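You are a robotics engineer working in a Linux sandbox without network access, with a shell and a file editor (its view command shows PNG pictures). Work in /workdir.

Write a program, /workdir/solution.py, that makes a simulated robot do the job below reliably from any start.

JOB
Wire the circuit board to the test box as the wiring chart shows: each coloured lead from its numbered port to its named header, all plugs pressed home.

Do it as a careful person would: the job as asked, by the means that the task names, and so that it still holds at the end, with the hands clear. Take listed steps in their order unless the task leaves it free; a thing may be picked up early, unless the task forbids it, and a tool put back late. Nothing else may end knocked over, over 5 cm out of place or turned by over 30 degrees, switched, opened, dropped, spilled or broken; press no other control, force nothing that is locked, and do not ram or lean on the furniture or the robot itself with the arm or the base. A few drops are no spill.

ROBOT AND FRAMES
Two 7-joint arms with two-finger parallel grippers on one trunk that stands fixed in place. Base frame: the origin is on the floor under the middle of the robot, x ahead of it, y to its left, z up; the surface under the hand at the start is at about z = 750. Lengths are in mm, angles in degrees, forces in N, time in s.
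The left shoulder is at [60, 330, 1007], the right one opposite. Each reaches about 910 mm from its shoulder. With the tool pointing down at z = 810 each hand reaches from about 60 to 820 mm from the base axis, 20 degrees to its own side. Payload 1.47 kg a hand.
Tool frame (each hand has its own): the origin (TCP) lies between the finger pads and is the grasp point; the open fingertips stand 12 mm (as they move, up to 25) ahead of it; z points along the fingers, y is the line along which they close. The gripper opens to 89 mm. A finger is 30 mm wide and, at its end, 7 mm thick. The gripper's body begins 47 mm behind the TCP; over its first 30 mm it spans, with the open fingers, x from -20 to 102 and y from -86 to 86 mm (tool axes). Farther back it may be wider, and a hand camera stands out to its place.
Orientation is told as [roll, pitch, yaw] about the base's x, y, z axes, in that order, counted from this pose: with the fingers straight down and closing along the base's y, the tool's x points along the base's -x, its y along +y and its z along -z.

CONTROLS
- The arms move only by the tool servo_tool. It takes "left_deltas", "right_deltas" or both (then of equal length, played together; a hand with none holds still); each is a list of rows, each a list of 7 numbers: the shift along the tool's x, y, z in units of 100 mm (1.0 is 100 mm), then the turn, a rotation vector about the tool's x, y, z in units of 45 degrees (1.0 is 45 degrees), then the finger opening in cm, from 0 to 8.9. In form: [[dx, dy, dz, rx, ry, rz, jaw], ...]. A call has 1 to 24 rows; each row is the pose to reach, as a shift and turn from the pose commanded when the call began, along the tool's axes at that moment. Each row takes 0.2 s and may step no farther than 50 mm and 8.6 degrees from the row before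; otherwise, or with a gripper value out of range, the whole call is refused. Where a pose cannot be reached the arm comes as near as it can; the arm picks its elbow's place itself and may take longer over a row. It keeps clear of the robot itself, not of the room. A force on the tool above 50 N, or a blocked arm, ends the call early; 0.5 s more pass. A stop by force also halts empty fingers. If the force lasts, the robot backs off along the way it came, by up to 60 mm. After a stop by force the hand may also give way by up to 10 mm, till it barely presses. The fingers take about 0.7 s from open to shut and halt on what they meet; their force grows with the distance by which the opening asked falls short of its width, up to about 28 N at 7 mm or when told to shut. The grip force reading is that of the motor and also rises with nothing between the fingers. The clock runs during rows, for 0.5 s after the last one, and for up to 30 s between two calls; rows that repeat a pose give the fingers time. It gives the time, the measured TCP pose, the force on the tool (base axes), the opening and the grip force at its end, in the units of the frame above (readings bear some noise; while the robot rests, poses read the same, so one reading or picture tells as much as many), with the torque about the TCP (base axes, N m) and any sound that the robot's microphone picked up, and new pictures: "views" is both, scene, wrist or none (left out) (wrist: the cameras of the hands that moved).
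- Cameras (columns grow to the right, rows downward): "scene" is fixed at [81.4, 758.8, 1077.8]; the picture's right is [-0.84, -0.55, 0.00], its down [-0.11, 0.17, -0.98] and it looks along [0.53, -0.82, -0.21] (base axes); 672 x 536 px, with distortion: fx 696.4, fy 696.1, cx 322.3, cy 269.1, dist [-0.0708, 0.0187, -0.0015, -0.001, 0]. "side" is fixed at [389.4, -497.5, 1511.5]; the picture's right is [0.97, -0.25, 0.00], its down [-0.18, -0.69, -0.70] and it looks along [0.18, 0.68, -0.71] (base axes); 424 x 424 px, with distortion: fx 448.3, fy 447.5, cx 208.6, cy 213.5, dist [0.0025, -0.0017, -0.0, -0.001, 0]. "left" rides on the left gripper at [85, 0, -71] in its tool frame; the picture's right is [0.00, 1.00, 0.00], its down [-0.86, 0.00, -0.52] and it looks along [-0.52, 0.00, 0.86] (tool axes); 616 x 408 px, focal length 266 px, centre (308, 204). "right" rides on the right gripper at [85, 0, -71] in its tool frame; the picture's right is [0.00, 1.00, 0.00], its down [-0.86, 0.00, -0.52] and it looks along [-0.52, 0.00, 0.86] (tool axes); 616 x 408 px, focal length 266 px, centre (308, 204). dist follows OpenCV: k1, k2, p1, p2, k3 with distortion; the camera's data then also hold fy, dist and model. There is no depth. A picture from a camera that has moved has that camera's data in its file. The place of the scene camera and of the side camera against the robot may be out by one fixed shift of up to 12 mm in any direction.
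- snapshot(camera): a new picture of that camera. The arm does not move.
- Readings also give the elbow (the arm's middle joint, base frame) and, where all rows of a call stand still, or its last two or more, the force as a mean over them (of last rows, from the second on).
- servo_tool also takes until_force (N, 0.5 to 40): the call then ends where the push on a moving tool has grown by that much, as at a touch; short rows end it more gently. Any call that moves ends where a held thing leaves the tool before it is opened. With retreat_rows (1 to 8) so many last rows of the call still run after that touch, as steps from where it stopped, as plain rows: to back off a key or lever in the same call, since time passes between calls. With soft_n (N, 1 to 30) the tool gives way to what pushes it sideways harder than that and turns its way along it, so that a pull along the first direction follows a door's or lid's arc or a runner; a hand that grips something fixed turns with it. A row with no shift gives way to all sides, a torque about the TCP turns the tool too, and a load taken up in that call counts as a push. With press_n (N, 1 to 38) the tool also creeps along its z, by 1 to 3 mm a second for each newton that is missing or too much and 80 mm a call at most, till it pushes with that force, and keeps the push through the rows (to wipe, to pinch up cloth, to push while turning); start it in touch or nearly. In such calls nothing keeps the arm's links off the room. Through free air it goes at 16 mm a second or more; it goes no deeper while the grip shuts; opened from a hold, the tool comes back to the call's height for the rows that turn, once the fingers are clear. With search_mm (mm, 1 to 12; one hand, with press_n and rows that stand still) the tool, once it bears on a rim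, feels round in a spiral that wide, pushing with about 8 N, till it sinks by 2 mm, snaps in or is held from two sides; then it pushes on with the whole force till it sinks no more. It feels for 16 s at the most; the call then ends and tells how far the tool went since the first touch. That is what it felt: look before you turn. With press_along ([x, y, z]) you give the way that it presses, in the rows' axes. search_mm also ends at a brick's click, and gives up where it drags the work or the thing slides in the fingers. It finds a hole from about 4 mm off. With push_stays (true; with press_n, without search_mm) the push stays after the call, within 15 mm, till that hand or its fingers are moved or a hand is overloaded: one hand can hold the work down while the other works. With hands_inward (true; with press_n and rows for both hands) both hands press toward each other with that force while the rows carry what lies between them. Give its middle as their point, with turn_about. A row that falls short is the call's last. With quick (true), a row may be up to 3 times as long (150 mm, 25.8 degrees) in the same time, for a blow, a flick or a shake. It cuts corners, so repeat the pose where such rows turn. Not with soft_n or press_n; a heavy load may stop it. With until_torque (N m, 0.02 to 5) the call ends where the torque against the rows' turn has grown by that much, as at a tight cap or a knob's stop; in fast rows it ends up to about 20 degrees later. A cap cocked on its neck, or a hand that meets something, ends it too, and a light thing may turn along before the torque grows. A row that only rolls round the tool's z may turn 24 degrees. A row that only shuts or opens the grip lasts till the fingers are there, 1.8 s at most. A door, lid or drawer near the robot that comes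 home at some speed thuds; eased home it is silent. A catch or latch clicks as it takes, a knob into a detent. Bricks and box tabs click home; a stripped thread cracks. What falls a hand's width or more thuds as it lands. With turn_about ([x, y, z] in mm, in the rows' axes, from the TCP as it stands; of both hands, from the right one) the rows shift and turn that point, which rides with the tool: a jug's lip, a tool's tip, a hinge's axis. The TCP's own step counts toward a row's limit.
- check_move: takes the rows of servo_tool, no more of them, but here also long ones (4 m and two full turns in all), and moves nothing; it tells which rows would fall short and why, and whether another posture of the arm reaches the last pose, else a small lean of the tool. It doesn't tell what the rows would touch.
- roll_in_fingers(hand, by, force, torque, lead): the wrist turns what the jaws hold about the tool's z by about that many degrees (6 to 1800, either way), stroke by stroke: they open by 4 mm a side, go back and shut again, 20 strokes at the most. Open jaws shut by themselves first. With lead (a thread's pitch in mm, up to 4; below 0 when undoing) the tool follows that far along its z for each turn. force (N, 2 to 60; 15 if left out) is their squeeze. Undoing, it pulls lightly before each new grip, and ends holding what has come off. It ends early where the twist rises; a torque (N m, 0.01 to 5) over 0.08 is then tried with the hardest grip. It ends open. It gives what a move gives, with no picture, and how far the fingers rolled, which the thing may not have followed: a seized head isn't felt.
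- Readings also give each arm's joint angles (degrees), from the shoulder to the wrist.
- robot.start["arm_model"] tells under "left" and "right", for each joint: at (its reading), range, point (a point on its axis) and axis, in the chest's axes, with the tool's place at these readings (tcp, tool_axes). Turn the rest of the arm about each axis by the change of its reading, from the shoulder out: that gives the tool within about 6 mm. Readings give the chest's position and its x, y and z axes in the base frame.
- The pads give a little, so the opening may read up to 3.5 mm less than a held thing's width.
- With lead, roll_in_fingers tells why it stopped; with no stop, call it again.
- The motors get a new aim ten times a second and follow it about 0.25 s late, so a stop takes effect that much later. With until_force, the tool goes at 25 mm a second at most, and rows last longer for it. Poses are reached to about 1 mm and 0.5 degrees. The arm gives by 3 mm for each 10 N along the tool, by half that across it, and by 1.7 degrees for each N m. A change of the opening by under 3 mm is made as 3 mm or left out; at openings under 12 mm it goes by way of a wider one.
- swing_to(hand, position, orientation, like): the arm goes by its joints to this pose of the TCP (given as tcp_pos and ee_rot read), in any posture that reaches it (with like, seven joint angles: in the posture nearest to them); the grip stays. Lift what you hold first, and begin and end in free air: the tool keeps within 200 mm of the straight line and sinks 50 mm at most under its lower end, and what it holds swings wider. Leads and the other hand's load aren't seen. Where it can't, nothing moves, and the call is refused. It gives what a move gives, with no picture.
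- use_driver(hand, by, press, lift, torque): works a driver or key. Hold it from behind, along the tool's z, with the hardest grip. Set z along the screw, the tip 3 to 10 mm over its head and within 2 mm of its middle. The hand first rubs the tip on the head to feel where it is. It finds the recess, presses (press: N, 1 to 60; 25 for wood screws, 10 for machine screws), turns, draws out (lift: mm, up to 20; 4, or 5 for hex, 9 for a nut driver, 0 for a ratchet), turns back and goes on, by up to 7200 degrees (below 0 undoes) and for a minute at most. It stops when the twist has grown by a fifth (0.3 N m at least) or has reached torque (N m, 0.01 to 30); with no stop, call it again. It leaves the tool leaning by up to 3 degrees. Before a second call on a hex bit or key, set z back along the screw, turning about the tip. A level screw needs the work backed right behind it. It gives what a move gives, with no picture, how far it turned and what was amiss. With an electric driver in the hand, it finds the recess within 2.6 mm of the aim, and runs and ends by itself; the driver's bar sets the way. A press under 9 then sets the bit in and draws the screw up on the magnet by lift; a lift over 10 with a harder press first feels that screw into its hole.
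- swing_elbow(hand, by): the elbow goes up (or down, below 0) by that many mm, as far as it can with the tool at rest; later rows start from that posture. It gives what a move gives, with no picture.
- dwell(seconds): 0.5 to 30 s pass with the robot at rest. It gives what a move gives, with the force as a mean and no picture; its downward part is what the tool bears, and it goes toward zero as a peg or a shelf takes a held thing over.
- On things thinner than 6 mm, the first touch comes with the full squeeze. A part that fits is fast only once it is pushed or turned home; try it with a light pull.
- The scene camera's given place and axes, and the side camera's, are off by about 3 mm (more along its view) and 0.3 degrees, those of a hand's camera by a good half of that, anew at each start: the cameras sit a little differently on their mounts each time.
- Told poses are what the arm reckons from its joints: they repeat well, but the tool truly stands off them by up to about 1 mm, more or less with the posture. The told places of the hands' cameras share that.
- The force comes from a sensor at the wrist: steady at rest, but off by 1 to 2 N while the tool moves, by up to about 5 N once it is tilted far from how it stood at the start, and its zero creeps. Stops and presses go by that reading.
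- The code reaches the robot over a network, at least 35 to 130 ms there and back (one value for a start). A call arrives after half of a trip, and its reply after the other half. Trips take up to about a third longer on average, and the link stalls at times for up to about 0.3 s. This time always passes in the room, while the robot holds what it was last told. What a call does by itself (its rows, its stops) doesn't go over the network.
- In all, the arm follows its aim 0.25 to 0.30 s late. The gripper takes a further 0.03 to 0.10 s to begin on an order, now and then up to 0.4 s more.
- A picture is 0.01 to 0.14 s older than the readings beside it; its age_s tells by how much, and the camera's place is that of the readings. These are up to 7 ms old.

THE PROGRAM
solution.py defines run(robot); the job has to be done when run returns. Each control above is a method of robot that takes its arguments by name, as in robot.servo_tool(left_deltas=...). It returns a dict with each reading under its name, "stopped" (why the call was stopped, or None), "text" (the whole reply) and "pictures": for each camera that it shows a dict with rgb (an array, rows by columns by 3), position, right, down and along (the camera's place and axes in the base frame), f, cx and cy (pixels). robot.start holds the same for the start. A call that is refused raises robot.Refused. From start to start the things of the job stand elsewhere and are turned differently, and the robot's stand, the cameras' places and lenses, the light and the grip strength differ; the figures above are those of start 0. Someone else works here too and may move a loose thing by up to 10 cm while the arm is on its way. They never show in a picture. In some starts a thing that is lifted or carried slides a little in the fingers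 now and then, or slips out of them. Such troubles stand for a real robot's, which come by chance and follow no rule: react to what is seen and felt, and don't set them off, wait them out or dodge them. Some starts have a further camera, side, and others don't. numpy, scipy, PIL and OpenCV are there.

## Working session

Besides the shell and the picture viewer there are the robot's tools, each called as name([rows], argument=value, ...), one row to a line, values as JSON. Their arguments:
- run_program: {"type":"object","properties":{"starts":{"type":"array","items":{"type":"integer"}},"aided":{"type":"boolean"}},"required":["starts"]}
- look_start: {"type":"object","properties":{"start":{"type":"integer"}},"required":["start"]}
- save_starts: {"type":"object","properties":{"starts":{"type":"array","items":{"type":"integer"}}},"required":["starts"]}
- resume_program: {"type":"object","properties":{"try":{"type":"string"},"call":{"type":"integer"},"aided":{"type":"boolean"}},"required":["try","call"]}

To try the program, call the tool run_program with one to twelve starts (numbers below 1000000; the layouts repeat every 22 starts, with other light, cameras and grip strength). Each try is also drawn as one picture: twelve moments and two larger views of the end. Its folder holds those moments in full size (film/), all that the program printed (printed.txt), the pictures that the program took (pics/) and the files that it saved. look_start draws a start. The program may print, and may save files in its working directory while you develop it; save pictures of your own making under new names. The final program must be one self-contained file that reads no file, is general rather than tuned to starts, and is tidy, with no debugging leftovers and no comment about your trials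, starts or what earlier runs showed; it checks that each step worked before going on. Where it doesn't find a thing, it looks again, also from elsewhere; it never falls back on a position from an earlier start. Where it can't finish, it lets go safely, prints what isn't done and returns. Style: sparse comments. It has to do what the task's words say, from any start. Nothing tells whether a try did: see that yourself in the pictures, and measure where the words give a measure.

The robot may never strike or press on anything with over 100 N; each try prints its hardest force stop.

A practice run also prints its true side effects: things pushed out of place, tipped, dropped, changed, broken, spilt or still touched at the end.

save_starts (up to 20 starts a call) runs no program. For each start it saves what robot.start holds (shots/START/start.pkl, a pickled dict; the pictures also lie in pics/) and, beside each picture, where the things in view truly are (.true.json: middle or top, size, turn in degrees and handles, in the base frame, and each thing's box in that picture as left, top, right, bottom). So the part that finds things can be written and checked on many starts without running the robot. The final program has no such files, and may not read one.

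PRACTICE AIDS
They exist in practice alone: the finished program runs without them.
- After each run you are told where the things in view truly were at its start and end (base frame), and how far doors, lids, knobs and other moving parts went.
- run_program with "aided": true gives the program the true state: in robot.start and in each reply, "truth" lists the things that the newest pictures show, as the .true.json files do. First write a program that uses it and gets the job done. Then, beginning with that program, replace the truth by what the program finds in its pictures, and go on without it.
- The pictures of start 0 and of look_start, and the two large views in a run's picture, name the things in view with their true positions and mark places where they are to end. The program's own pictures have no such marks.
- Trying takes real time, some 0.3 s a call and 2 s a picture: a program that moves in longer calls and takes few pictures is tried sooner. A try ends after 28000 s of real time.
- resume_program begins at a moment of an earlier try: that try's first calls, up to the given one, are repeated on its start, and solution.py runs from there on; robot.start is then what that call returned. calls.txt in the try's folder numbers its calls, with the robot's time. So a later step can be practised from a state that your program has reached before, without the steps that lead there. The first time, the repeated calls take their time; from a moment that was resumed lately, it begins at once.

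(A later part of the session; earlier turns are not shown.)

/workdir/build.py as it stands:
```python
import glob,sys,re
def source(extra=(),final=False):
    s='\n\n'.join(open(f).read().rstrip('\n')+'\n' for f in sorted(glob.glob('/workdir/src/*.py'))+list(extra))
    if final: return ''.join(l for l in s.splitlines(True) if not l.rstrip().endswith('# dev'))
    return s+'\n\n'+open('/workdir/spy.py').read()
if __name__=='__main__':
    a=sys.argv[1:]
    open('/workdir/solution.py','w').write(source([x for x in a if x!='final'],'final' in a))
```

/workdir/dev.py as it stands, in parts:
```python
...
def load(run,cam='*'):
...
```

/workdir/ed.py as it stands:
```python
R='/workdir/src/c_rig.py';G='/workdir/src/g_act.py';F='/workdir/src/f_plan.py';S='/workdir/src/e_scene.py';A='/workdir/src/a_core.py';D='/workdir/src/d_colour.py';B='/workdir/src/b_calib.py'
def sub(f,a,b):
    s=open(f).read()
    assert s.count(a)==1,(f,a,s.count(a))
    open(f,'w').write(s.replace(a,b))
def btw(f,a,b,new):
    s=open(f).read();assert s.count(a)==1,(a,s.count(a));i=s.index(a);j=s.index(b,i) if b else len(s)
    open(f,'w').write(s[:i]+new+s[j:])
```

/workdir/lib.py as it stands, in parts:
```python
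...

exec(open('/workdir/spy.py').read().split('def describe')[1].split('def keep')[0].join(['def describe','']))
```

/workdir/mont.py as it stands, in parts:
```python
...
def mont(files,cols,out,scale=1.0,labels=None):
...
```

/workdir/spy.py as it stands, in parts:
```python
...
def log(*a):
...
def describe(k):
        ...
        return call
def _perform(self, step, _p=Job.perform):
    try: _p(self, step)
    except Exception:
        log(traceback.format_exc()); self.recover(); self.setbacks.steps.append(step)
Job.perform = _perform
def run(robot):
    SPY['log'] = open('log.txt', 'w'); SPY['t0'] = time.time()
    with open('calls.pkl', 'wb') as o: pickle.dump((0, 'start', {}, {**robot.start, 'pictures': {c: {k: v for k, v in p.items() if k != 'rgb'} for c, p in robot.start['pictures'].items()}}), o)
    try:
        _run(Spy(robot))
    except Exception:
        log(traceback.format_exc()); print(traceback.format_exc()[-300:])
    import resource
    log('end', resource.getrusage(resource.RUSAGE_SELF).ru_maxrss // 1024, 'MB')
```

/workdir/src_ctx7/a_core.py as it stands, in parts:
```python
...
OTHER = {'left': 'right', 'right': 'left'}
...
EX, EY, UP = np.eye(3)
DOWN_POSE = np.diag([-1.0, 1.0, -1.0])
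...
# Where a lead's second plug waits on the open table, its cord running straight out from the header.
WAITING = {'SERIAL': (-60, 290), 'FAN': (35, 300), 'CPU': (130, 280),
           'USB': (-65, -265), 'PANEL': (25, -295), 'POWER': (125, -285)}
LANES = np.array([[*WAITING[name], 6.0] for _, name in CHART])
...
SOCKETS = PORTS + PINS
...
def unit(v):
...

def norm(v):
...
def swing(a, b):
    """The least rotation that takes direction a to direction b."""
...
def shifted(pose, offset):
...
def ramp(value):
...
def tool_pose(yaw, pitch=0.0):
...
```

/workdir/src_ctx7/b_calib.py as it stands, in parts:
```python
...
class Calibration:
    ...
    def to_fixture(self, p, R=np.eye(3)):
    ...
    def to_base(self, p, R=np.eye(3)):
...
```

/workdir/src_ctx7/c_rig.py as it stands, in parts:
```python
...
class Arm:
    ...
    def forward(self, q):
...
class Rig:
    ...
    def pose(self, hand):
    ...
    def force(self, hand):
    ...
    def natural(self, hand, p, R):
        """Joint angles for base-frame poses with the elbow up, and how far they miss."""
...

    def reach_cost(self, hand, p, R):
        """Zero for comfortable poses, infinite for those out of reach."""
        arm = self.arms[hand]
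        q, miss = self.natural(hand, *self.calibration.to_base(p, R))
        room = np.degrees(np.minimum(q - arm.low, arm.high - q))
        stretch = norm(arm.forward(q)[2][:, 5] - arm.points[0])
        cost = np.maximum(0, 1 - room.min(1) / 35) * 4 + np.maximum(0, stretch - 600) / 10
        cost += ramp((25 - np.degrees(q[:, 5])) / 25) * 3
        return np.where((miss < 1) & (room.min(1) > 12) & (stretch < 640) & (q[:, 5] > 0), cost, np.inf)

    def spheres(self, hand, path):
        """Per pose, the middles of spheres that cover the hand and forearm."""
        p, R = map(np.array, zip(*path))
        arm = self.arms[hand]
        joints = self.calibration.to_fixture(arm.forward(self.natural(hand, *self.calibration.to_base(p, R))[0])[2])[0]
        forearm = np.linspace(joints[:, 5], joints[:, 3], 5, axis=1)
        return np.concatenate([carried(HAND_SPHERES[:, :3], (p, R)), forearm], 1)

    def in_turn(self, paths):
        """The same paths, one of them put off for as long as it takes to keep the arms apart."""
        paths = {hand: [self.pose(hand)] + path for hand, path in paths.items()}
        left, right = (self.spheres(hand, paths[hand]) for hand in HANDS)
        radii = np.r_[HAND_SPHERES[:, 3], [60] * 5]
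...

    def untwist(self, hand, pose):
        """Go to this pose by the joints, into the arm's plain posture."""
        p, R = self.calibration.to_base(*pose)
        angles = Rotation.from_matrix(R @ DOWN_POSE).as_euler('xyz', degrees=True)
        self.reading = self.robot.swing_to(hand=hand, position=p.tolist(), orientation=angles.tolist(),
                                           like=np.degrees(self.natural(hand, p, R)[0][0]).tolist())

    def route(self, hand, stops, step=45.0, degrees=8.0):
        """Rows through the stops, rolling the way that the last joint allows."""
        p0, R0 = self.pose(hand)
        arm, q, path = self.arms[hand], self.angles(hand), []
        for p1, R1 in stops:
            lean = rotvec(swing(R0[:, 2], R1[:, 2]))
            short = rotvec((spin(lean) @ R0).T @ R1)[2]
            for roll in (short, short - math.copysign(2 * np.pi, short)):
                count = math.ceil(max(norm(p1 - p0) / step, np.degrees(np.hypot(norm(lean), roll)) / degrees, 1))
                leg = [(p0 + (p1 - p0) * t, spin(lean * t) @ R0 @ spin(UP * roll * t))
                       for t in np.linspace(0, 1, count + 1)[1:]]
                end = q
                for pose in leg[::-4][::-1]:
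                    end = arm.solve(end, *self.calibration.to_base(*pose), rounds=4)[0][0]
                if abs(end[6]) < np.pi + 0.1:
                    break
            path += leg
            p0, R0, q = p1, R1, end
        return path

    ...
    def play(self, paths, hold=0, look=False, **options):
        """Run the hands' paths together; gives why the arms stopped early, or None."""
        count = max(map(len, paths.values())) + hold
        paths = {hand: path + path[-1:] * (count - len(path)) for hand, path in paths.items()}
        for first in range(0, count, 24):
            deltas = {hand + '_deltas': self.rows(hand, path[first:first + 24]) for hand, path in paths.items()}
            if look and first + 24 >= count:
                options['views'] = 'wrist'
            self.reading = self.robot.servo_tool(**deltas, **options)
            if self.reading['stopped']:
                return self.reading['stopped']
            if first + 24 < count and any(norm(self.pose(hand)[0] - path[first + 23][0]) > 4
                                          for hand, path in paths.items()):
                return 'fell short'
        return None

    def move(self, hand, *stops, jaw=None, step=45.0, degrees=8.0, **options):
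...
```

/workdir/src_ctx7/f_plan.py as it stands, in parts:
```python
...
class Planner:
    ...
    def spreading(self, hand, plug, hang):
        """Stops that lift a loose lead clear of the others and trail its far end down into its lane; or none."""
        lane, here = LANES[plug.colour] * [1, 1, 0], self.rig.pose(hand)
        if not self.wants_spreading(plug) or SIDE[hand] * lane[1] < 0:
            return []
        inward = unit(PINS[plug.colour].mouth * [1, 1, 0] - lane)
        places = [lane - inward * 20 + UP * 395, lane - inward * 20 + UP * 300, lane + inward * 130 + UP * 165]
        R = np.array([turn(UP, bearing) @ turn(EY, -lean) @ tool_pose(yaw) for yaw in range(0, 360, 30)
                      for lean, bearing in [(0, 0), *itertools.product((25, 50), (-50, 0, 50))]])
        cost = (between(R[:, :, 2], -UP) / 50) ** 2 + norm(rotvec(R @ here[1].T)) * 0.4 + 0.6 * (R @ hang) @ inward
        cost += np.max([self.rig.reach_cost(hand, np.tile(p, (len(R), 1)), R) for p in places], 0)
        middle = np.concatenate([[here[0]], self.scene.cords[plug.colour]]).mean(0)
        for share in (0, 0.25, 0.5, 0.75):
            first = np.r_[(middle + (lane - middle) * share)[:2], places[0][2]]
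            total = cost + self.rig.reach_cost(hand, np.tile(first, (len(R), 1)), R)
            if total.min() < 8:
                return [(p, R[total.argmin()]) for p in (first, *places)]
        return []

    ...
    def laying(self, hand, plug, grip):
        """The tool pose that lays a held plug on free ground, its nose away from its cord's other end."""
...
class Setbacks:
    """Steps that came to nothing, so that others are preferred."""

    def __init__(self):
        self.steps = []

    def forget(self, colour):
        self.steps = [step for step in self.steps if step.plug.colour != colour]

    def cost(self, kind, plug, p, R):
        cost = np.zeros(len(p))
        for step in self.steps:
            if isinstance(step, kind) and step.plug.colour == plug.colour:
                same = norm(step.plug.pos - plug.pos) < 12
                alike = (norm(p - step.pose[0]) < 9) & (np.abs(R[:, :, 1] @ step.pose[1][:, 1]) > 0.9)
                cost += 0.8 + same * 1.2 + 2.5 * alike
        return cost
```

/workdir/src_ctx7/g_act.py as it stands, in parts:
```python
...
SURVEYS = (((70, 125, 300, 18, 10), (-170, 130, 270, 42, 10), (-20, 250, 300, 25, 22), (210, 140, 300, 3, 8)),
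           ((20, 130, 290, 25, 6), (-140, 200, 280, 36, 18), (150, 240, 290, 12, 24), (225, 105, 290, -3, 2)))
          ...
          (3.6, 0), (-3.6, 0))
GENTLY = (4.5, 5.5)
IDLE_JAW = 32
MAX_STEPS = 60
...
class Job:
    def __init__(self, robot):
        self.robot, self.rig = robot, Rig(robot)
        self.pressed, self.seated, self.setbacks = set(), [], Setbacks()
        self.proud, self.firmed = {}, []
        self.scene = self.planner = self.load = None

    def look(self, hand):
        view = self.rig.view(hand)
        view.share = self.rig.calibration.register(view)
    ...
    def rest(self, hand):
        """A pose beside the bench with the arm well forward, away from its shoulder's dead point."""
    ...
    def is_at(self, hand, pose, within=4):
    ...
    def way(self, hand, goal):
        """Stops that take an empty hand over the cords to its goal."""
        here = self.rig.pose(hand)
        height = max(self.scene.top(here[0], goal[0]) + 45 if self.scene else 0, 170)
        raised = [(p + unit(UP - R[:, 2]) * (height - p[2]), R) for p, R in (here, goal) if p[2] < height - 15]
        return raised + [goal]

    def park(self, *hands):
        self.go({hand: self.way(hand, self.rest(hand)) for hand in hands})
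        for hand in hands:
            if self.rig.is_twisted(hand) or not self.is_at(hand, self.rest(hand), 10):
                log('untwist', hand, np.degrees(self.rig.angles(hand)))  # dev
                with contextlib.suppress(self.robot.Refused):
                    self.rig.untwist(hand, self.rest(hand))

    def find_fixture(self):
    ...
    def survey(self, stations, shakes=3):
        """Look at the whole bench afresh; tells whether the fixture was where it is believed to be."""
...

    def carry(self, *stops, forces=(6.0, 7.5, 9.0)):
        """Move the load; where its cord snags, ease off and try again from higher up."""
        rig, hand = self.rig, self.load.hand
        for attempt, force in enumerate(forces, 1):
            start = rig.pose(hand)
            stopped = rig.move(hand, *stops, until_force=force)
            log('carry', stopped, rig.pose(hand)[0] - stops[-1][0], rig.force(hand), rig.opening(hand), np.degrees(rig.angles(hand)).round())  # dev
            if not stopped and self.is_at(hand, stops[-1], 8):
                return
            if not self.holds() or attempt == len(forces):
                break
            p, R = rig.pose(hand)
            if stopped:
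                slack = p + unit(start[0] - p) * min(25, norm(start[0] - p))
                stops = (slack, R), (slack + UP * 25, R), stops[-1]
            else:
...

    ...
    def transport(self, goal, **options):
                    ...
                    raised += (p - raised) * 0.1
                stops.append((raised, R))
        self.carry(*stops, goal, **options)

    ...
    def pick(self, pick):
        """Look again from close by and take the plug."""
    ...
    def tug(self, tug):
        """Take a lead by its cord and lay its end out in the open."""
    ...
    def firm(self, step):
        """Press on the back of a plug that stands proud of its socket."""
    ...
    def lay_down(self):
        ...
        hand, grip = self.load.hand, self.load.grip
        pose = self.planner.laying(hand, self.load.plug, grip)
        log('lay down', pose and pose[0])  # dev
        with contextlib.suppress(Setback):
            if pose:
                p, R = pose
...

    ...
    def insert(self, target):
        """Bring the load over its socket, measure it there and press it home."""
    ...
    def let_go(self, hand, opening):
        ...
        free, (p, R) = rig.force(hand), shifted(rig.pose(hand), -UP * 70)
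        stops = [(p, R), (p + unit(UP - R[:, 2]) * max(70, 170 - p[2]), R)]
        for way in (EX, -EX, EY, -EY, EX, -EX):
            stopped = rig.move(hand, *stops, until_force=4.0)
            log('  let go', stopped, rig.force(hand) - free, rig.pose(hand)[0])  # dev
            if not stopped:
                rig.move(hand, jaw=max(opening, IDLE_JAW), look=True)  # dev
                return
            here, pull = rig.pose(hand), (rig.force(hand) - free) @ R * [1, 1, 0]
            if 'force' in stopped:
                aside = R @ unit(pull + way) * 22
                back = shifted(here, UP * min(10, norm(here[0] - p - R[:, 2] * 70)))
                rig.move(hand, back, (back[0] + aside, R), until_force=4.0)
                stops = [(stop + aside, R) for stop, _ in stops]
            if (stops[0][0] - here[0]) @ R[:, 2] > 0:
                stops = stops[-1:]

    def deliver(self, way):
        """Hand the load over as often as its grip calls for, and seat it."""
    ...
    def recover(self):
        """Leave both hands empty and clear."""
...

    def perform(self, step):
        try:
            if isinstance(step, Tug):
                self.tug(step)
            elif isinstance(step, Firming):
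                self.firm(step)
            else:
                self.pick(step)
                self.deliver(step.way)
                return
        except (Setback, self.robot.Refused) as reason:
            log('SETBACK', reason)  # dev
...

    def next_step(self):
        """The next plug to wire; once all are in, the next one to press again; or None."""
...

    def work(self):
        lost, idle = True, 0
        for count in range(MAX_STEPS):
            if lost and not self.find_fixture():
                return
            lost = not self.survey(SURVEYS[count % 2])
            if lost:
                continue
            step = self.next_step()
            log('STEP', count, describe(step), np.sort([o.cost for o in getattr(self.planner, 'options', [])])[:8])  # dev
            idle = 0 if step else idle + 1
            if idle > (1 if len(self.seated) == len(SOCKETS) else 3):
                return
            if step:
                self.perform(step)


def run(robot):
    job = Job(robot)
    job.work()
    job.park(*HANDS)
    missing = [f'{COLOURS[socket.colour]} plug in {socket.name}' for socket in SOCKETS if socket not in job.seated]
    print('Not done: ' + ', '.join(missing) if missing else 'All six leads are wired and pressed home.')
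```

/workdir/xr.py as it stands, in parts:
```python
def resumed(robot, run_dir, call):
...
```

```bash
cd /workdir && python - <<'E'
from ed import *
sub(A,"""WAITING = {'SERIAL': (-60, 290), 'FAN': (35, 300), 'CPU': (130, 280),
           'USB': (-65, -265), 'PANEL': (25, -295), 'POWER': (125, -285)}""",
"""WAITING = {'SERIAL': (10, 285), 'FAN': (70, 285), 'CPU': (135, 275),
           'USB': (-5, -270), 'PANEL': (60, -285), 'POWER': (130, -285)}""")
sub(F,"""        places = [lane - inward * 20 + UP * 395, lane - inward * 20 + UP * 300, lane + inward * 130 + UP * 165]
""","""        places = [lane + inward * short + UP * height for short, height in ((35, 395), (35, 300), (160, 165))]
""")
sub(F,"""            first = np.r_[(middle + (lane - middle) * share)[:2], places[0][2]]
""","""            first = np.r_[(middle + (places[0] - middle) * share)[:2], places[0][2]]
""")
btw(R,"    def reach_cost(self, hand, p, R):","    def spheres(",'''    def reach_cost(self, hand, p, R):
        """Zero for comfortable poses, infinite for those out of reach."""
        arm = self.arms[hand]
        q, miss = self.natural(hand, *self.calibration.to_base(p, R))
        room = np.degrees(np.minimum(q - arm.low, arm.high - q))
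        joints = arm.forward(q)[2] - arm.points[0]
        stretch = norm(joints[:, 5])
        cost = np.maximum(0, 1 - room.min(1) / 35) * 4 + np.maximum(0, stretch - 600) / 10
        cost += ramp((25 - np.degrees(q[:, 5])) / 25) * 3 + ramp((130 - joints[:, 3, 2]) / 60) * 3
        return np.where((miss < 1) & (room.min(1) > 12) & (stretch < 640) & (q[:, 5] > 0), cost, np.inf)

    def within_reach(self, hand, pose, most=634):
        """The pose, drawn towards the shoulder until the elbow stays bent."""
        arm, (p, R) = self.arms[hand], self.calibration.to_base(*pose)
        for _ in range(4):
            q, miss = self.natural(hand, p, R)
            inward = arm.points[0] - arm.forward(q)[2][0, 5]
            if norm(inward) > most:
                p = p + unit(inward * [1, 1, 0]) * min(norm(inward) + miss[0] - most + 2, 30)
        return self.calibration.to_fixture(p, R)

''')
btw(R,"    def untwist(self, hand, pose):","    def route(",'''    def swing(self, hand, pose, like=None):
        """Go to this pose by the joints, into the posture nearest to like or else the arm's plain one."""
        p, R = self.calibration.to_base(*pose)
        like = self.natural(hand, p, R)[0][0] if like is None else like
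        angles = Rotation.from_matrix(R @ DOWN_POSE).as_euler('xyz', degrees=True)
        with contextlib.suppress(self.robot.Refused):
            self.reading = self.robot.swing_to(hand=hand, position=p.tolist(), orientation=angles.tolist(),
                                               like=np.degrees(like).tolist())

    def unlock(self, hand):
        """Bend an elbow that has passed its straight position; tells whether it had."""
        like = self.angles(hand)
        if like[3] > 0.2:
            return False
        like[3] = 1.0
        self.swing(hand, self.within_reach(hand, self.pose(hand), 615), like)
        log('UNLOCK', hand, np.degrees(self.angles(hand)))  # dev
        return True

''')
sub(R,"""            if self.reading['stopped']:
                return self.reading['stopped']
""","""            stopped = self.reading['stopped']
            if any([self.unlock(hand) for hand in paths]) or stopped:
                return stopped or 'fell short'
""")
sub(G,"""                with contextlib.suppress(self.robot.Refused):
                    self.rig.untwist(hand, self.rest(hand))
""","""                self.rig.swing(hand, self.rest(hand))
""")
sub(G,"""        return raised + [goal]
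""","""        return [self.rig.within_reach(hand, pose) for pose in raised] + [goal]
""")
sub(G,"""                stops.append((raised, R))
""","""                stops.append(self.rig.within_reach(self.load.hand, (raised, R)))
""")
sub(G,"""        stops = [(p, R), (p + unit(UP - R[:, 2]) * max(70, 170 - p[2]), R)]
        for way in (EX, -EX, EY, -EY, EX, -EX):
            stopped = rig.move(hand, *stops, until_force=4.0)
            log('  let go', stopped, rig.force(hand) - free, rig.pose(hand)[0])  # dev
            if not stopped:
                rig.move(hand, jaw=max(opening, IDLE_JAW), look=True)  # dev
                return
            here, pull = rig.pose(hand), (rig.force(hand) - free) @ R * [1, 1, 0]
            if 'force' in stopped:
                aside = R @ unit(pull + way) * 22
                back = shifted(here, UP * min(10, norm(here[0] - p - R[:, 2] * 70)))
                rig.move(hand, back, (back[0] + aside, R), until_force=4.0)
                stops = [(stop + aside, R) for stop, _ in stops]
""","""        stops = [(p, R), (p + unit(UP - R[:, 2]) * max(70, 170 - p[2]), R)]
        for way in (EX, -EX, EY, -EY, EX, -EX):
            stops[-1] = rig.within_reach(hand, stops[-1])
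            stopped = rig.move(hand, *stops, until_force=4.0)
            log('  let go', stopped, rig.force(hand) - free, rig.pose(hand)[0], rig.pose(hand)[0] - stops[-1][0])  # dev
            if not stopped and (self.load or self.is_at(hand, stops[-1], 25)):
                return
            here, pull = rig.pose(hand), (rig.force(hand) - free) @ R * [1, 1, 0]
            if stopped and 'force' in stopped:
                aside = R @ unit(pull + way) * 22
                back = shifted(here, UP * min(10, norm(here[0] - p - R[:, 2] * 70)))
                rig.move(hand, back, (back[0] + aside, R), until_force=4.0)
                stops = [(stop + aside, R) for stop, _ in stops]
            elif not self.load:
                self.park(OTHER[hand])
""")
E
grep -n "swing(" src/*.py; python - <<'E'
import sys;sys.path.insert(0,'/workdir')
import cv2,glob
from mont import mont
ims=[]
for i in range(22):
    f=f'/workdir/shots/{i}/pics/000_scene.png'
    ims.append(cv2.imread(f))
mont(ims,6,'/workdir/v/a.png',scale=0.45,labels=list(range(22)))
E
```

```text
src/a_core.py:107:def swing(a, b):
src/c_rig.py:78:        twist = np.einsum('hi,hij->hj', (swing(R[:, :, 2], tool[:, :, 2]) @ R)[:, :, 0], tool)
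src/c_rig.py:135:    def swing(self, hand, pose, like=None):
src/c_rig.py:150:        self.swing(hand, self.within_reach(hand, self.pose(hand), 615), like)
src/c_rig.py:159:            lean = rotvec(swing(R0[:, 2], R1[:, 2]))
src/g_act.py:72:                self.rig.swing(hand, self.rest(hand))
```

View /workdir/v/a.png

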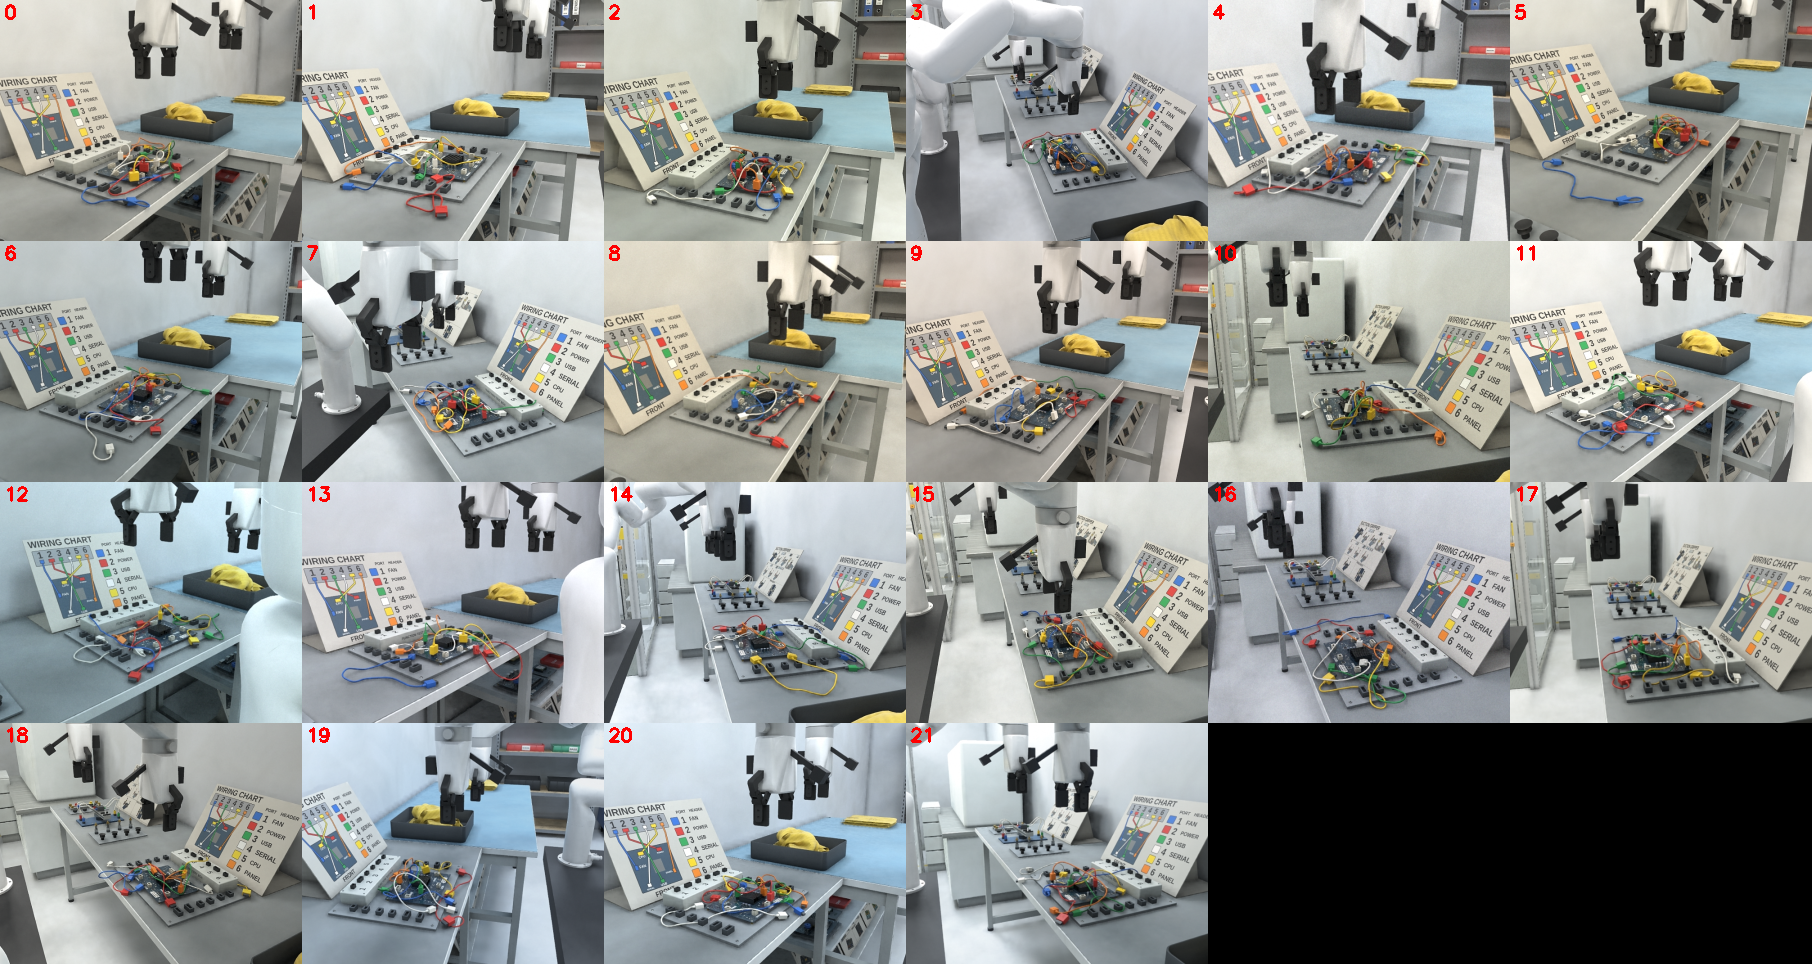

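```bash
cd /workdir && python - <<'E'
from ed import *
sub(R,"def swing(self, hand, pose, like=None)","def swing_to(self, hand, pose, like=None)")
sub(R,"self.swing(hand, self.within","self.swing_to(hand, self.within")
sub(G,"self.rig.swing(hand,","self.rig.swing_to(hand,")
btw(G,"    def perform(self, step):","    def next_step(",'''    def perform(self, step):
        self.setbacks.steps.append(step)
        if isinstance(step, Tug):
            self.tug(step)
        elif isinstance(step, Firming):
            self.firm(step)
        else:
            self.pick(step)
            self.deliver(step.way)

''')
btw(G,"    def work(self):","def run(robot)",'''    def work(self):
        """Survey, take one step, and so on until several surveys leave nothing to do."""
        lost, idle = True, 0
        for count in range(MAX_STEPS):
            try:
                if lost and not self.find_fixture():
                    return
                lost = not self.survey(SURVEYS[count % 2])
                if lost:
                    continue
                step = self.next_step()
                log('STEP', count, describe(step), np.sort([o.cost for o in getattr(self.planner, 'options', [])])[:8])  # dev
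                idle = 0 if step else idle + 1
                if idle > (1 if len(self.seated) == len(SOCKETS) else 3):
                    return
                if step:
                    self.perform(step)
            except self.troubles:
                log('SETBACK', why())  # dev
                self.recover()


''')
sub(G,"""        self.scene = self.planner = self.load = None

    def look""","""        self.scene = self.planner = self.load = None
        self.troubles = Setback, robot.Refused, ValueError, LookupError

    def look""")
sub(G,"""        pose = self.planner.laying(hand, self.load.plug, grip)
        log('lay down', pose and pose[0])  # dev
        with contextlib.suppress(Setback):
""","""        with contextlib.suppress(*self.troubles):
            pose = self.planner.laying(hand, self.load.plug, grip)
            log('lay down', pose and pose[0])  # dev
""")
btw('/workdir/spy.py',"def _perform(","def run(robot)",'''def why():
    import sys
    e = sys.exc_info()[1]
    return e if isinstance(e, Setback) else traceback.format_exc()
''')
E
python lg.py 17.57 -r338:386 -a -w150 | grep -E 'STEP|carry|SETB|seat |handover|lay'; python lg.py 17.57 -r690:923 -a -w150 | grep -E 'STEP|carry|SETB|seat |handover|lay' | cut -c1-150 | head -90
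```

```text
338 STEP 13 4.2 l yellow [57.9 218.2 7.5] pass w24 o32 a87 r12 f-23 ang80 tilt2 roll0 [4.2 4.4 7.7 8.5 9.1 9.6 9.7 10.]
343 carry None [-0.2 0.4 -0.2] [-0.3 -0.5 0.5] 24.0 [21. 31. -14. 102. 10. 45. -10.]
343 handover 4.32 [100. 100. 150.] [0. 0.5 -0.9] entry [30. 0. -3.] area [112.8] [20.] [24.]
344 carry None [-1.8 -0.6 -1.7] [-4.1 0.1 -2.3] 24.0 [10. 36. -10. 90. 61. 71. 61.]
353 seat right port 5 tool [[0.94, 0.0, 0.34], [0.34, 0.0, -0.94]]
354 carry STOP the force on the tool changed by [-51.5 120.1 44.1] [-2.2 -0.2 -1.5] 24.0 [12. 43. 21. 77. 28. 43. -66.]
355 carry STOP the force on the tool changed by [-61.3 145.3 60.2] [-1.9 -0.4 -1.6] 24.0 [15. 43. 20. 75. 26. 45. -62.]
356 carry STOP the force on the tool changed by [-47. 99.5 48.] [-2.5 0.5 -1.9] 24.0 [19. 40. 12. 77. 22. 45. -42.]
356 SETBACK the lead could not be carried
356 lay down [-42.1 253.3 43.1]
357 carry None [0.7 -1. 0.9] [-0.1 -0.6 0.3] 24.0 [28. 58. 29. 71. 18. 34. -74.]
358 carry None [0.6 -0.5 -0.1] [-0.1 -0.5 0.2] 24.0 [29. 61. 29. 71. 18. 32. -75.]
365 STEP 14 3.4 l yellow [-44.7 272.6 19.3] direct w24 o37 a146 r-52 f7 ang30 tilt24 roll0 [3.4 4.8 7. 7.5 8. 8.8 8.9 9.5]
370 carry None [1.2 0.3 0.4] [-0.3 -0.2 0.1] 24.0 [57. 32. -50. 112. 8. 63. -52.]
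370 seat left port 5 tool [[-0.87, 0.0, -0.5], [0.5, 0.0, -0.87]]
371 carry STOP the force on the tool changed by [-60.5 85.7 42.1] [-1.7 0.4 -0.8] 24.0 [51. 36. -28. 86. 3. 48. -119.]
372 carry STOP the force on the tool changed by [-57. 82.1 39.8] [-3. 1.1 -1.6] 24.0 [49. 35. -26. 88. 0. 44. -126.]
373 carry STOP the force on the tool changed by [-65.1 88.5 56.8] [-3.8 1.6 -3.1] 24.0 [49. 32. -26. 89. -1. 46. -126.]
373 SETBACK the lead could not be carried
373 lay down [101.5 247. 32.7]
374 carry STOP the force on the tool changed by [-3. -144.8 113.1] [-1.8 -0.1 -1.3] 24.0 [62. 40. -48. 88. 6. 56. -44.]
375 carry STOP the force on the tool changed by [-4.6 -169.5 112.9] [-2.9 0.5 -2.6] 24.0 [62. 42. -46. 83. 6. 59. -42.]
386 STEP 15 5.8 l yellow [126. 64.6 51.2] pass w24 o37 a90 r12 f-20 ang90 tilt1 roll0 [4.1 5.8 7.8 8.9 9.3 9.9 10. 10.2]
690 STEP 23 6.0 l yellow [99.4 263.6 7.8] pass w24 o37 a87 r12 f-23 ang80 tilt1 roll0 [5.2 6. 7.6 8. 8.9 11.1 11.2 11.2]
695 carry None [0.3 0.6 0.4] [0.1 -0.7 0.5] 24.0 [32. 44. -37. 90. 29. 56. 41.]
695 handover 4.73 [50. 200. 150.] [0. 0.5 -0.9] entry [30. 0. -3.] area [112.8] [20.] [24.]
696 carry None [-0.7 -0.4 -0.5] [-0.4 -0.5 0.6] 24.0 [15. 31. -30. 100. 64. 82. 49.]
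705 seat right port 5 tool [[0.94, 0.0, 0.34], [0.34, 0.0, -0.94]]
706 carry STOP the force on the tool changed by [-55.6 112. 51.3] [-1.9 0.3 -1.9] 24.0 [53. 43. -33. 77. 47. 51. -35.]
707 carry STOP the force on the tool changed by [-57.3 114.8 58.3] [-2.1 0.9 -2.9] 24.0 [56. 43. -36. 76. 42. 52. -24.]
708 carry STOP the force on the tool changed by [-50.2 93.6 53.4] [-3.1 1.8 -3.] 24.0 [56. 44. -38. 75. 39. 53. -16.]
708 SETBACK the lead could not be carried
708 lay down [42.1 223.3 43.1]
709 carry None [3.6 -0.8 2.2] [0.3 -0.1 0.] 24.0 [48. 59. -8. 64. 56. 35. -75.]
710 carry None [-0.1 0.2 -0.5] [0.2 -0.5 -0.4] 24.0 [48. 62. -9. 63. 60. 34. -79.]
720 STEP 24 8.6 l TUG white [-44.2 129.4 14.3] fit0.8 at [-4.2 109.6 38.] tilt25 [8.1 8.6 9.1 11.1 11.2 13.2 13.4 14.5]
725 carry None [-0.9 0.6 1.] [-0.2 -0.5 0.9] 2.4 [8. 27. 3. 101. 25. 63. 94.]
725 lay down [-34.3 224.3 48.5]
726 carry None [0. -1.2 -1.] [0.9 -1. 0.9] 2.4 [19. 15. -6. 118. -20. 57. 126.]
727 carry None [-0.8 0.1 -0.4] [0.4 -0.6 0.9] 2.4 [22. 21. -4. 117. -21. 53. 132.]
734 STEP 25 10.2 r TUG green [25.4 -131.2 21.5] fit0.9 at [43.4 -167.3 23.3] tilt0 [7.5 8.3 10.2 10.2 11.3 13. 13.1 13.2]
739 carry None [-0.1 0.1 0.2] [0.3 0.3 -0.4] 2.4 [45. 32. -31. 99. 20. 54. 91.]
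739 lay down [-38.9 -205.6 32.5]
740 carry None [-1.1 -0.2 -1.1] [0.3 -0.1 -0.2] 2.4 [16. 10. -9. 130. 34. 39. -99.]
741 carry None [0.8 0.5 0.7] [0. 0. 0.2] 2.4 [21. 17. -8. 130. 42. 32. -102.]
751 STEP 26 7.2 l yellow [31.4 236.3 16.6] pass w24 o37 a79 r13 f-35 ang120 tilt36 roll0 [5.2 6.8 7. 7.1 7.2 8.4 10.3 10.3]
756 carry None [0.4 -0.3 -0.] [-0.4 -0.2 0.9] 24.0 [-18. 43. 18. 84. 18. 75. -68.]
756 handover 5.65 [50. 0. 150.] [0. 0.9 -0.3] entry [-30. 0. -3.] area [132.] [20.] [24.]
757 carry None [-0.6 -0.4 -0.3] [-0.1 -0.1 1.1] 24.0 [2. 28. 13. 102. 57. 53. 65.]
765 seat right port 5 tool [[0.94, 0.0, 0.34], [0.34, 0.0, -0.94]]
766 carry STOP the force on the tool changed by [-81.4 35.3 40.9] [-1. 1.3 -0.4] 24.0 [14. 29. 10. 97. 41. 42. 57.]
767 carry STOP the force on the tool changed by [-91.2 41.1 56.3] [-1.8 2.3 -2.5] 24.0 [17. 26. 9. 98. 32. 40. 55.]
768 carry STOP the force on the tool changed by [-85.1 40.6 54.5] [-2.9 3.2 -3.7] 24.0 [17. 28. 8. 95. 30. 43. 54.]
768 SETBACK the lead could not be carried
768 lay down [-30.9 279.2 36.3]
770 carry None [0.5 -0.1 0.3] [1.1 -0.5 0.1] 24.5 [49. 59. 13. 66. -62. 36. -101.]
771 carry None [0. 0.3 -0.1] [1.4 -0.4 0.1] 24.5 [50. 62. 11. 65. -63. 34. -100.]
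779 STEP 27 5.3 r green [-46.1 -229.4 11.4] direct w16 o29 a158 r-26 f-0 ang30 tilt35 roll0 [5.3 6.7 7.1 7.4 8.5 8.6 8.8 9.2]
784 carry None [0.1 0.2 -0.4] [0.7 0.7 0.4] 16.0 [92. 57. -72. 114. 24. 58. 80.]
784 seat right port 3 tool [[-0.87, 0.0, -0.5], [0.5, 0.0, -0.87]]
786 carry None [0.2 -1.6 -1.] [0.9 -0.1 0.] 16.0 [44. 47. -16. 78. -11. 31. -136.]
800 carry STOP the force on the tool changed by [-0.3 -1.9 -21.6] [2.4 2.3 1.1] 16.0 [46. 48. -19. 84. -16. 22. -130.]
801 carry None [-0. -0.6 -0.5] [0.9 -0.2 -0.1] 16.0 [47. 46. -19. 83. -16. 25. -130.]
816 carry None [-0.3 0.5 -0.9] [1. -0.3 -0.3] 16.0 [47. 46. -19. 84. -18. 23. -127.]
831 carry STOP the force on the tool changed by [1.6 -1.7 -25.1] [0.5 1.4 1.2] 16.0 [43. 48. -15. 82. -18. 25. -129.]
832 carry STOP the force on the tool changed by [1.6 -1.8 -25.1] [-0.7 1.6 0.8] 16.0 [43. 48. -15. 82. -18. 25. -129.]
833 carry STOP the force on the tool changed by [1.7 -1.9 -24.9] [-1.2 2.2 0.4] 16.0 [43. 48. -14. 82. -18. 25. -129.]
833 SETBACK the lead could not be carried
837 lay down [15.7 -232.9 36.9]
838 carry STOP the force on the tool changed by [128.7 252.4 21.6] [-1.9 2.1 0.6] 16.0 [43. 48. -14. 82. -19. 24. -128.]
839 carry STOP the force on the tool changed by [128.8 252.4 21.7] [-2.1 2.4 0.3] 16.0 [43. 48. -14. 82. -19. 25. -128.]
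849 STEP 28 6.9 l green [162.9 20.4 69.6] direct w16 o24 a162 r-51 f6 ang20 tilt25 roll0 [6.9 8. 8.6 9. 9.2 9.3 9.3 9.9]
854 carry STOP the force on the tool changed by [6.9 0.6 -34.2] [3.7 -2.4 0.9] 16.3 [60. 58. -51. 78. 40. 42. 5.]
855 carry STOP the force on the tool changed by [7. 0.5 -34.2] [3.6 -2.4 0.6] 16.3 [60. 58. -50. 78. 40. 42. 6.]
856 carry STOP the force on the tool changed by [7. 0.1 -33.4] [3.3 -2.6 0.4] 16.3 [60. 58. -50. 78. 40. 42. 6.]
856 SETBACK the lead could not be carried
856 lay down [-42.6 -223. 38.6]
857 carry STOP the force on the tool changed by [205.5 242.4 32.] [3.9 -2.6 -0.7] 16.3 [60. 58. -50. 78. 39. 42. 6.]
858 carry STOP the force on the tool changed by [205.6 242.4 32.2] [3.1 -2.5 -0.6] 16.3 [60. 58. -50. 78. 39. 42. 6.]
868 STEP 29 9.9 l green [164.5 21.1 70.1] direct w12 o25 a195 r-51 f6 ang30 tilt29 roll0 [8.6 8.8 8.9 9.5 9.9 10.4 10.8 10.9]
873 carry STOP the force on the tool changed by [0.2 -9. -30.9] [-0.3 -0.4 5.5] 12.1 [1. 57. 26. 62. 8. 57. -81.]
874 carry None [-1.1 -0.3 -3.2] [-0.3 -0.8 0.9] 12.1 [0. 54. 26. 61. 8. 60. -80.]
874 seat left port 3 tool [[0.0, -0.87, 0.5], [0.0, -0.5, -0.87]]
875 carry None [0. 0.4 -0.4] [-0.1 -0.7 1.2] 12.1 [1. 55. 26. 61. 9. 58. -79.]
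895 STEP 30 8.6 l yellow [-23.1 271.7 18.] pass w24 o37 a79 r13 f-35 ang120 tilt17 roll0 [8.6 8.6 8.8 9.5 10.8 10.9 12.8 13.4]
900 carry None [-0.1 0.1 0.1] [0.3 -0.9 0.3] 24.8 [61. 23. -51. 126. 3. 37. 10.]
900 handover 5.37 [50. 150. 150.] [0. 1. -0.3] entry [30. 0. -3.] area [132.] [30.] [24.]
901 carry None [0.3 -0.4 0.7] [-0.1 -0.5 1.1] 24.8 [31. 30. -41. 102. 66. 79. 53.]
909 seat right port 5 tool [[-0.87, 0.0, -0.5], [0.5, 0.0, -0.87]]
910 carry STOP the force on the tool changed by [-57.8 99.1 51.6] [-0.9 0.7 -1.2] 24.5 [13. 35. 22. 89. 0. 32. -107.]
911 carry STOP the force on the tool changed by [-61.4 104.7 58.5] [-1.7 0.9 -2.] 24.5 [16. 34. 21. 88. -6. 35. -108.]
912 carry STOP the force on the tool changed by [-58.7 91.7 58.9] [-2.9 1.6 -3.5] 24.5 [15. 34. 21. 88. -9. 36. -112.]
912 SETBACK the lead could not be carried
912 lay down [26.9 237.3 34.8]
913 carry None [3.5 -1.4 1.1] [1. -0.3 0.2] 24.5 [30. 61. 23. 68. 16. 23. -56.]
914 carry None [0.6 -0. 1.] [1.7 -1.8 2.3] 24.5 [30. 64. 23. 67. 16. 21. -58.]
923 STEP 31 7.1 l yellow [32.2 260.8 18.1] direct w24 o37 a152 r-51 f6 ang30 tilt1 roll0 [7.1 8.6 9. 9.5 11.4 12.7 13.2 13.8]
```

```bash
cd /workdir && python - <<'E'
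from ed import *
sub(G,'''    def carry(self, *stops, forces=(6.0, 7.5, 9.0)):
        """Move the load; where its cord snags, ease off and try again from higher up."""
        rig, hand = self.rig, self.load.hand
''','''    def carry(self, *stops, forces=None):
        """Move the load; where its cord snags, ease off and try again from higher up."""
        rig, hand = self.rig, self.load.hand
        firmer = 1.5 * min(max(self.setbacks.count(Pick, self.load.plug) - 2, 0), 3)
        forces = forces or [force + firmer for force in FIRMLY]
''')
sub(G,"GENTLY = (4.5, 5.5)\n","# Pulls (N) at which successive attempts to move a lead stop.\nGENTLY, FIRMLY = (4.5, 5.5), (6.0, 7.5, 9.0)\n")
btw(F,"    def cost(self, kind, plug, p, R):",None,'''    def like(self, kind, plug):
        return [step for step in self.steps if isinstance(step, kind) and step.plug.colour == plug.colour]

    def cost(self, kind, plug, p, R):
        cost = np.zeros(len(p))
        for step in self.like(kind, plug):
            same = norm(step.plug.pos - plug.pos) < 12
            alike = (norm(p - step.pose[0]) < 9) & (np.abs(R[:, :, 1] @ step.pose[1][:, 1]) > 0.9)
            cost += 0.8 + same * 1.2 + 2.5 * alike
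        return cost
''')
sub(G,"self.setbacks.count(Pick, self.load.plug) - 2","len(self.setbacks.like(Pick, self.load.plug)) - 2")
sub(F,'"""Steps that came to nothing, so that others are preferred."""','"""Steps that have seated nothing, so that others are preferred."""')
E
cat > x6.py <<'E'
def run(robot):
    job = resumed(robot, '/workdir/runs/017_start64', 351)
    log('q', np.degrees(job.rig.angles('left')), job.rig.pose('left')[0])
    job.survey(SURVEYS[0])
    log('q', np.degrees(job.rig.angles('left')), job.rig.pose('left')[0])
    for x in (120, 160, 200):
        for z in (170, 230, 300):
            log(x, z, job.rig.within_reach('left', (np.array([x, 63., z]), tool_pose(180)))[0])
E
python build.py xr.py x6.py
```

```text
(no output)
```

resume_program(try="017_start64", call=351)

```text
start 64: the program ran to its end; ended at 1138 s after 10 calls; force stops 0; side effects: suction cup tipped; picture: runs/018_start64/film.png
truly, at the start (base frame, mm): red lead middle [594.0, 89.0, 801.0]; red plug middle [658.0, 97.0, 764.0], turned -162.0 degrees; red plug middle [509.0, 42.0, 784.0], turned 96.0 degrees; blue lead middle [559.0, 78.0, 776.0]; blue plug middle [650.0, -30.0, 767.0], turned -119.0 degrees; blue plug middle [429.0, 34.0, 758.0], turned 77.0 degrees; white lead middle [603.0, 198.0, 765.0]; white plug middle [452.0, 83.0, 760.0], turned 144.0 degrees; white plug middle [660.0, 162.0, 764.0], turned 149.0 degrees; yellow lead middle [586.0, -48.0, 777.0]; yellow plug middle [519.0, -42.0, 766.0], turned -171.0 degrees; yellow plug middle [653.0, 41.0, 778.0], turned -47.0 degrees; green lead middle [530.0, -4.0, 785.0]; green plug middle [599.0, 71.0, 784.0], turned -137.0 degrees; green plug middle [476.0, 2.0, 766.0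], turned 155.0 degrees; orange lead middle [557.0, -54.0, 779.0]
truly, at the end (base frame, mm): red lead middle [696.0, 109.0, 829.0]; red plug middle [727.0, 133.0, 816.0], turned -90.0 degrees; red plug middle [628.0, 27.0, 787.0], turned 90.0 degrees; blue lead middle [645.0, 243.0, 777.0]; blue plug middle [623.0, 395.0, 756.0], turned -142.0 degrees; blue plug middle [575.0, 149.0, 787.0], turned 0.0 degrees; white lead middle [526.0, 243.0, 775.0]; white plug middle [507.0, 125.0, 787.0], turned -90.0 degrees; white plug middle [607.0, 202.0, 764.0], turned -179.0 degrees; yellow lead middle [714.0, 215.0, 783.0]; yellow plug middle [712.0, 336.0, 756.0], turned -34.0 degrees; yellow plug middle [622.0, 109.0, 789.0], turned -90.0 degrees; green lead middle [621.0, 37.0, 816.0]; green plug middle [507.0, 65.0, 787.0], turned -90.0 degrees; green plug middle [727.0, 90.0, 817.0], turned -90.0 degrees; orange lead middle [650.0, 57.0, 822.0]
```

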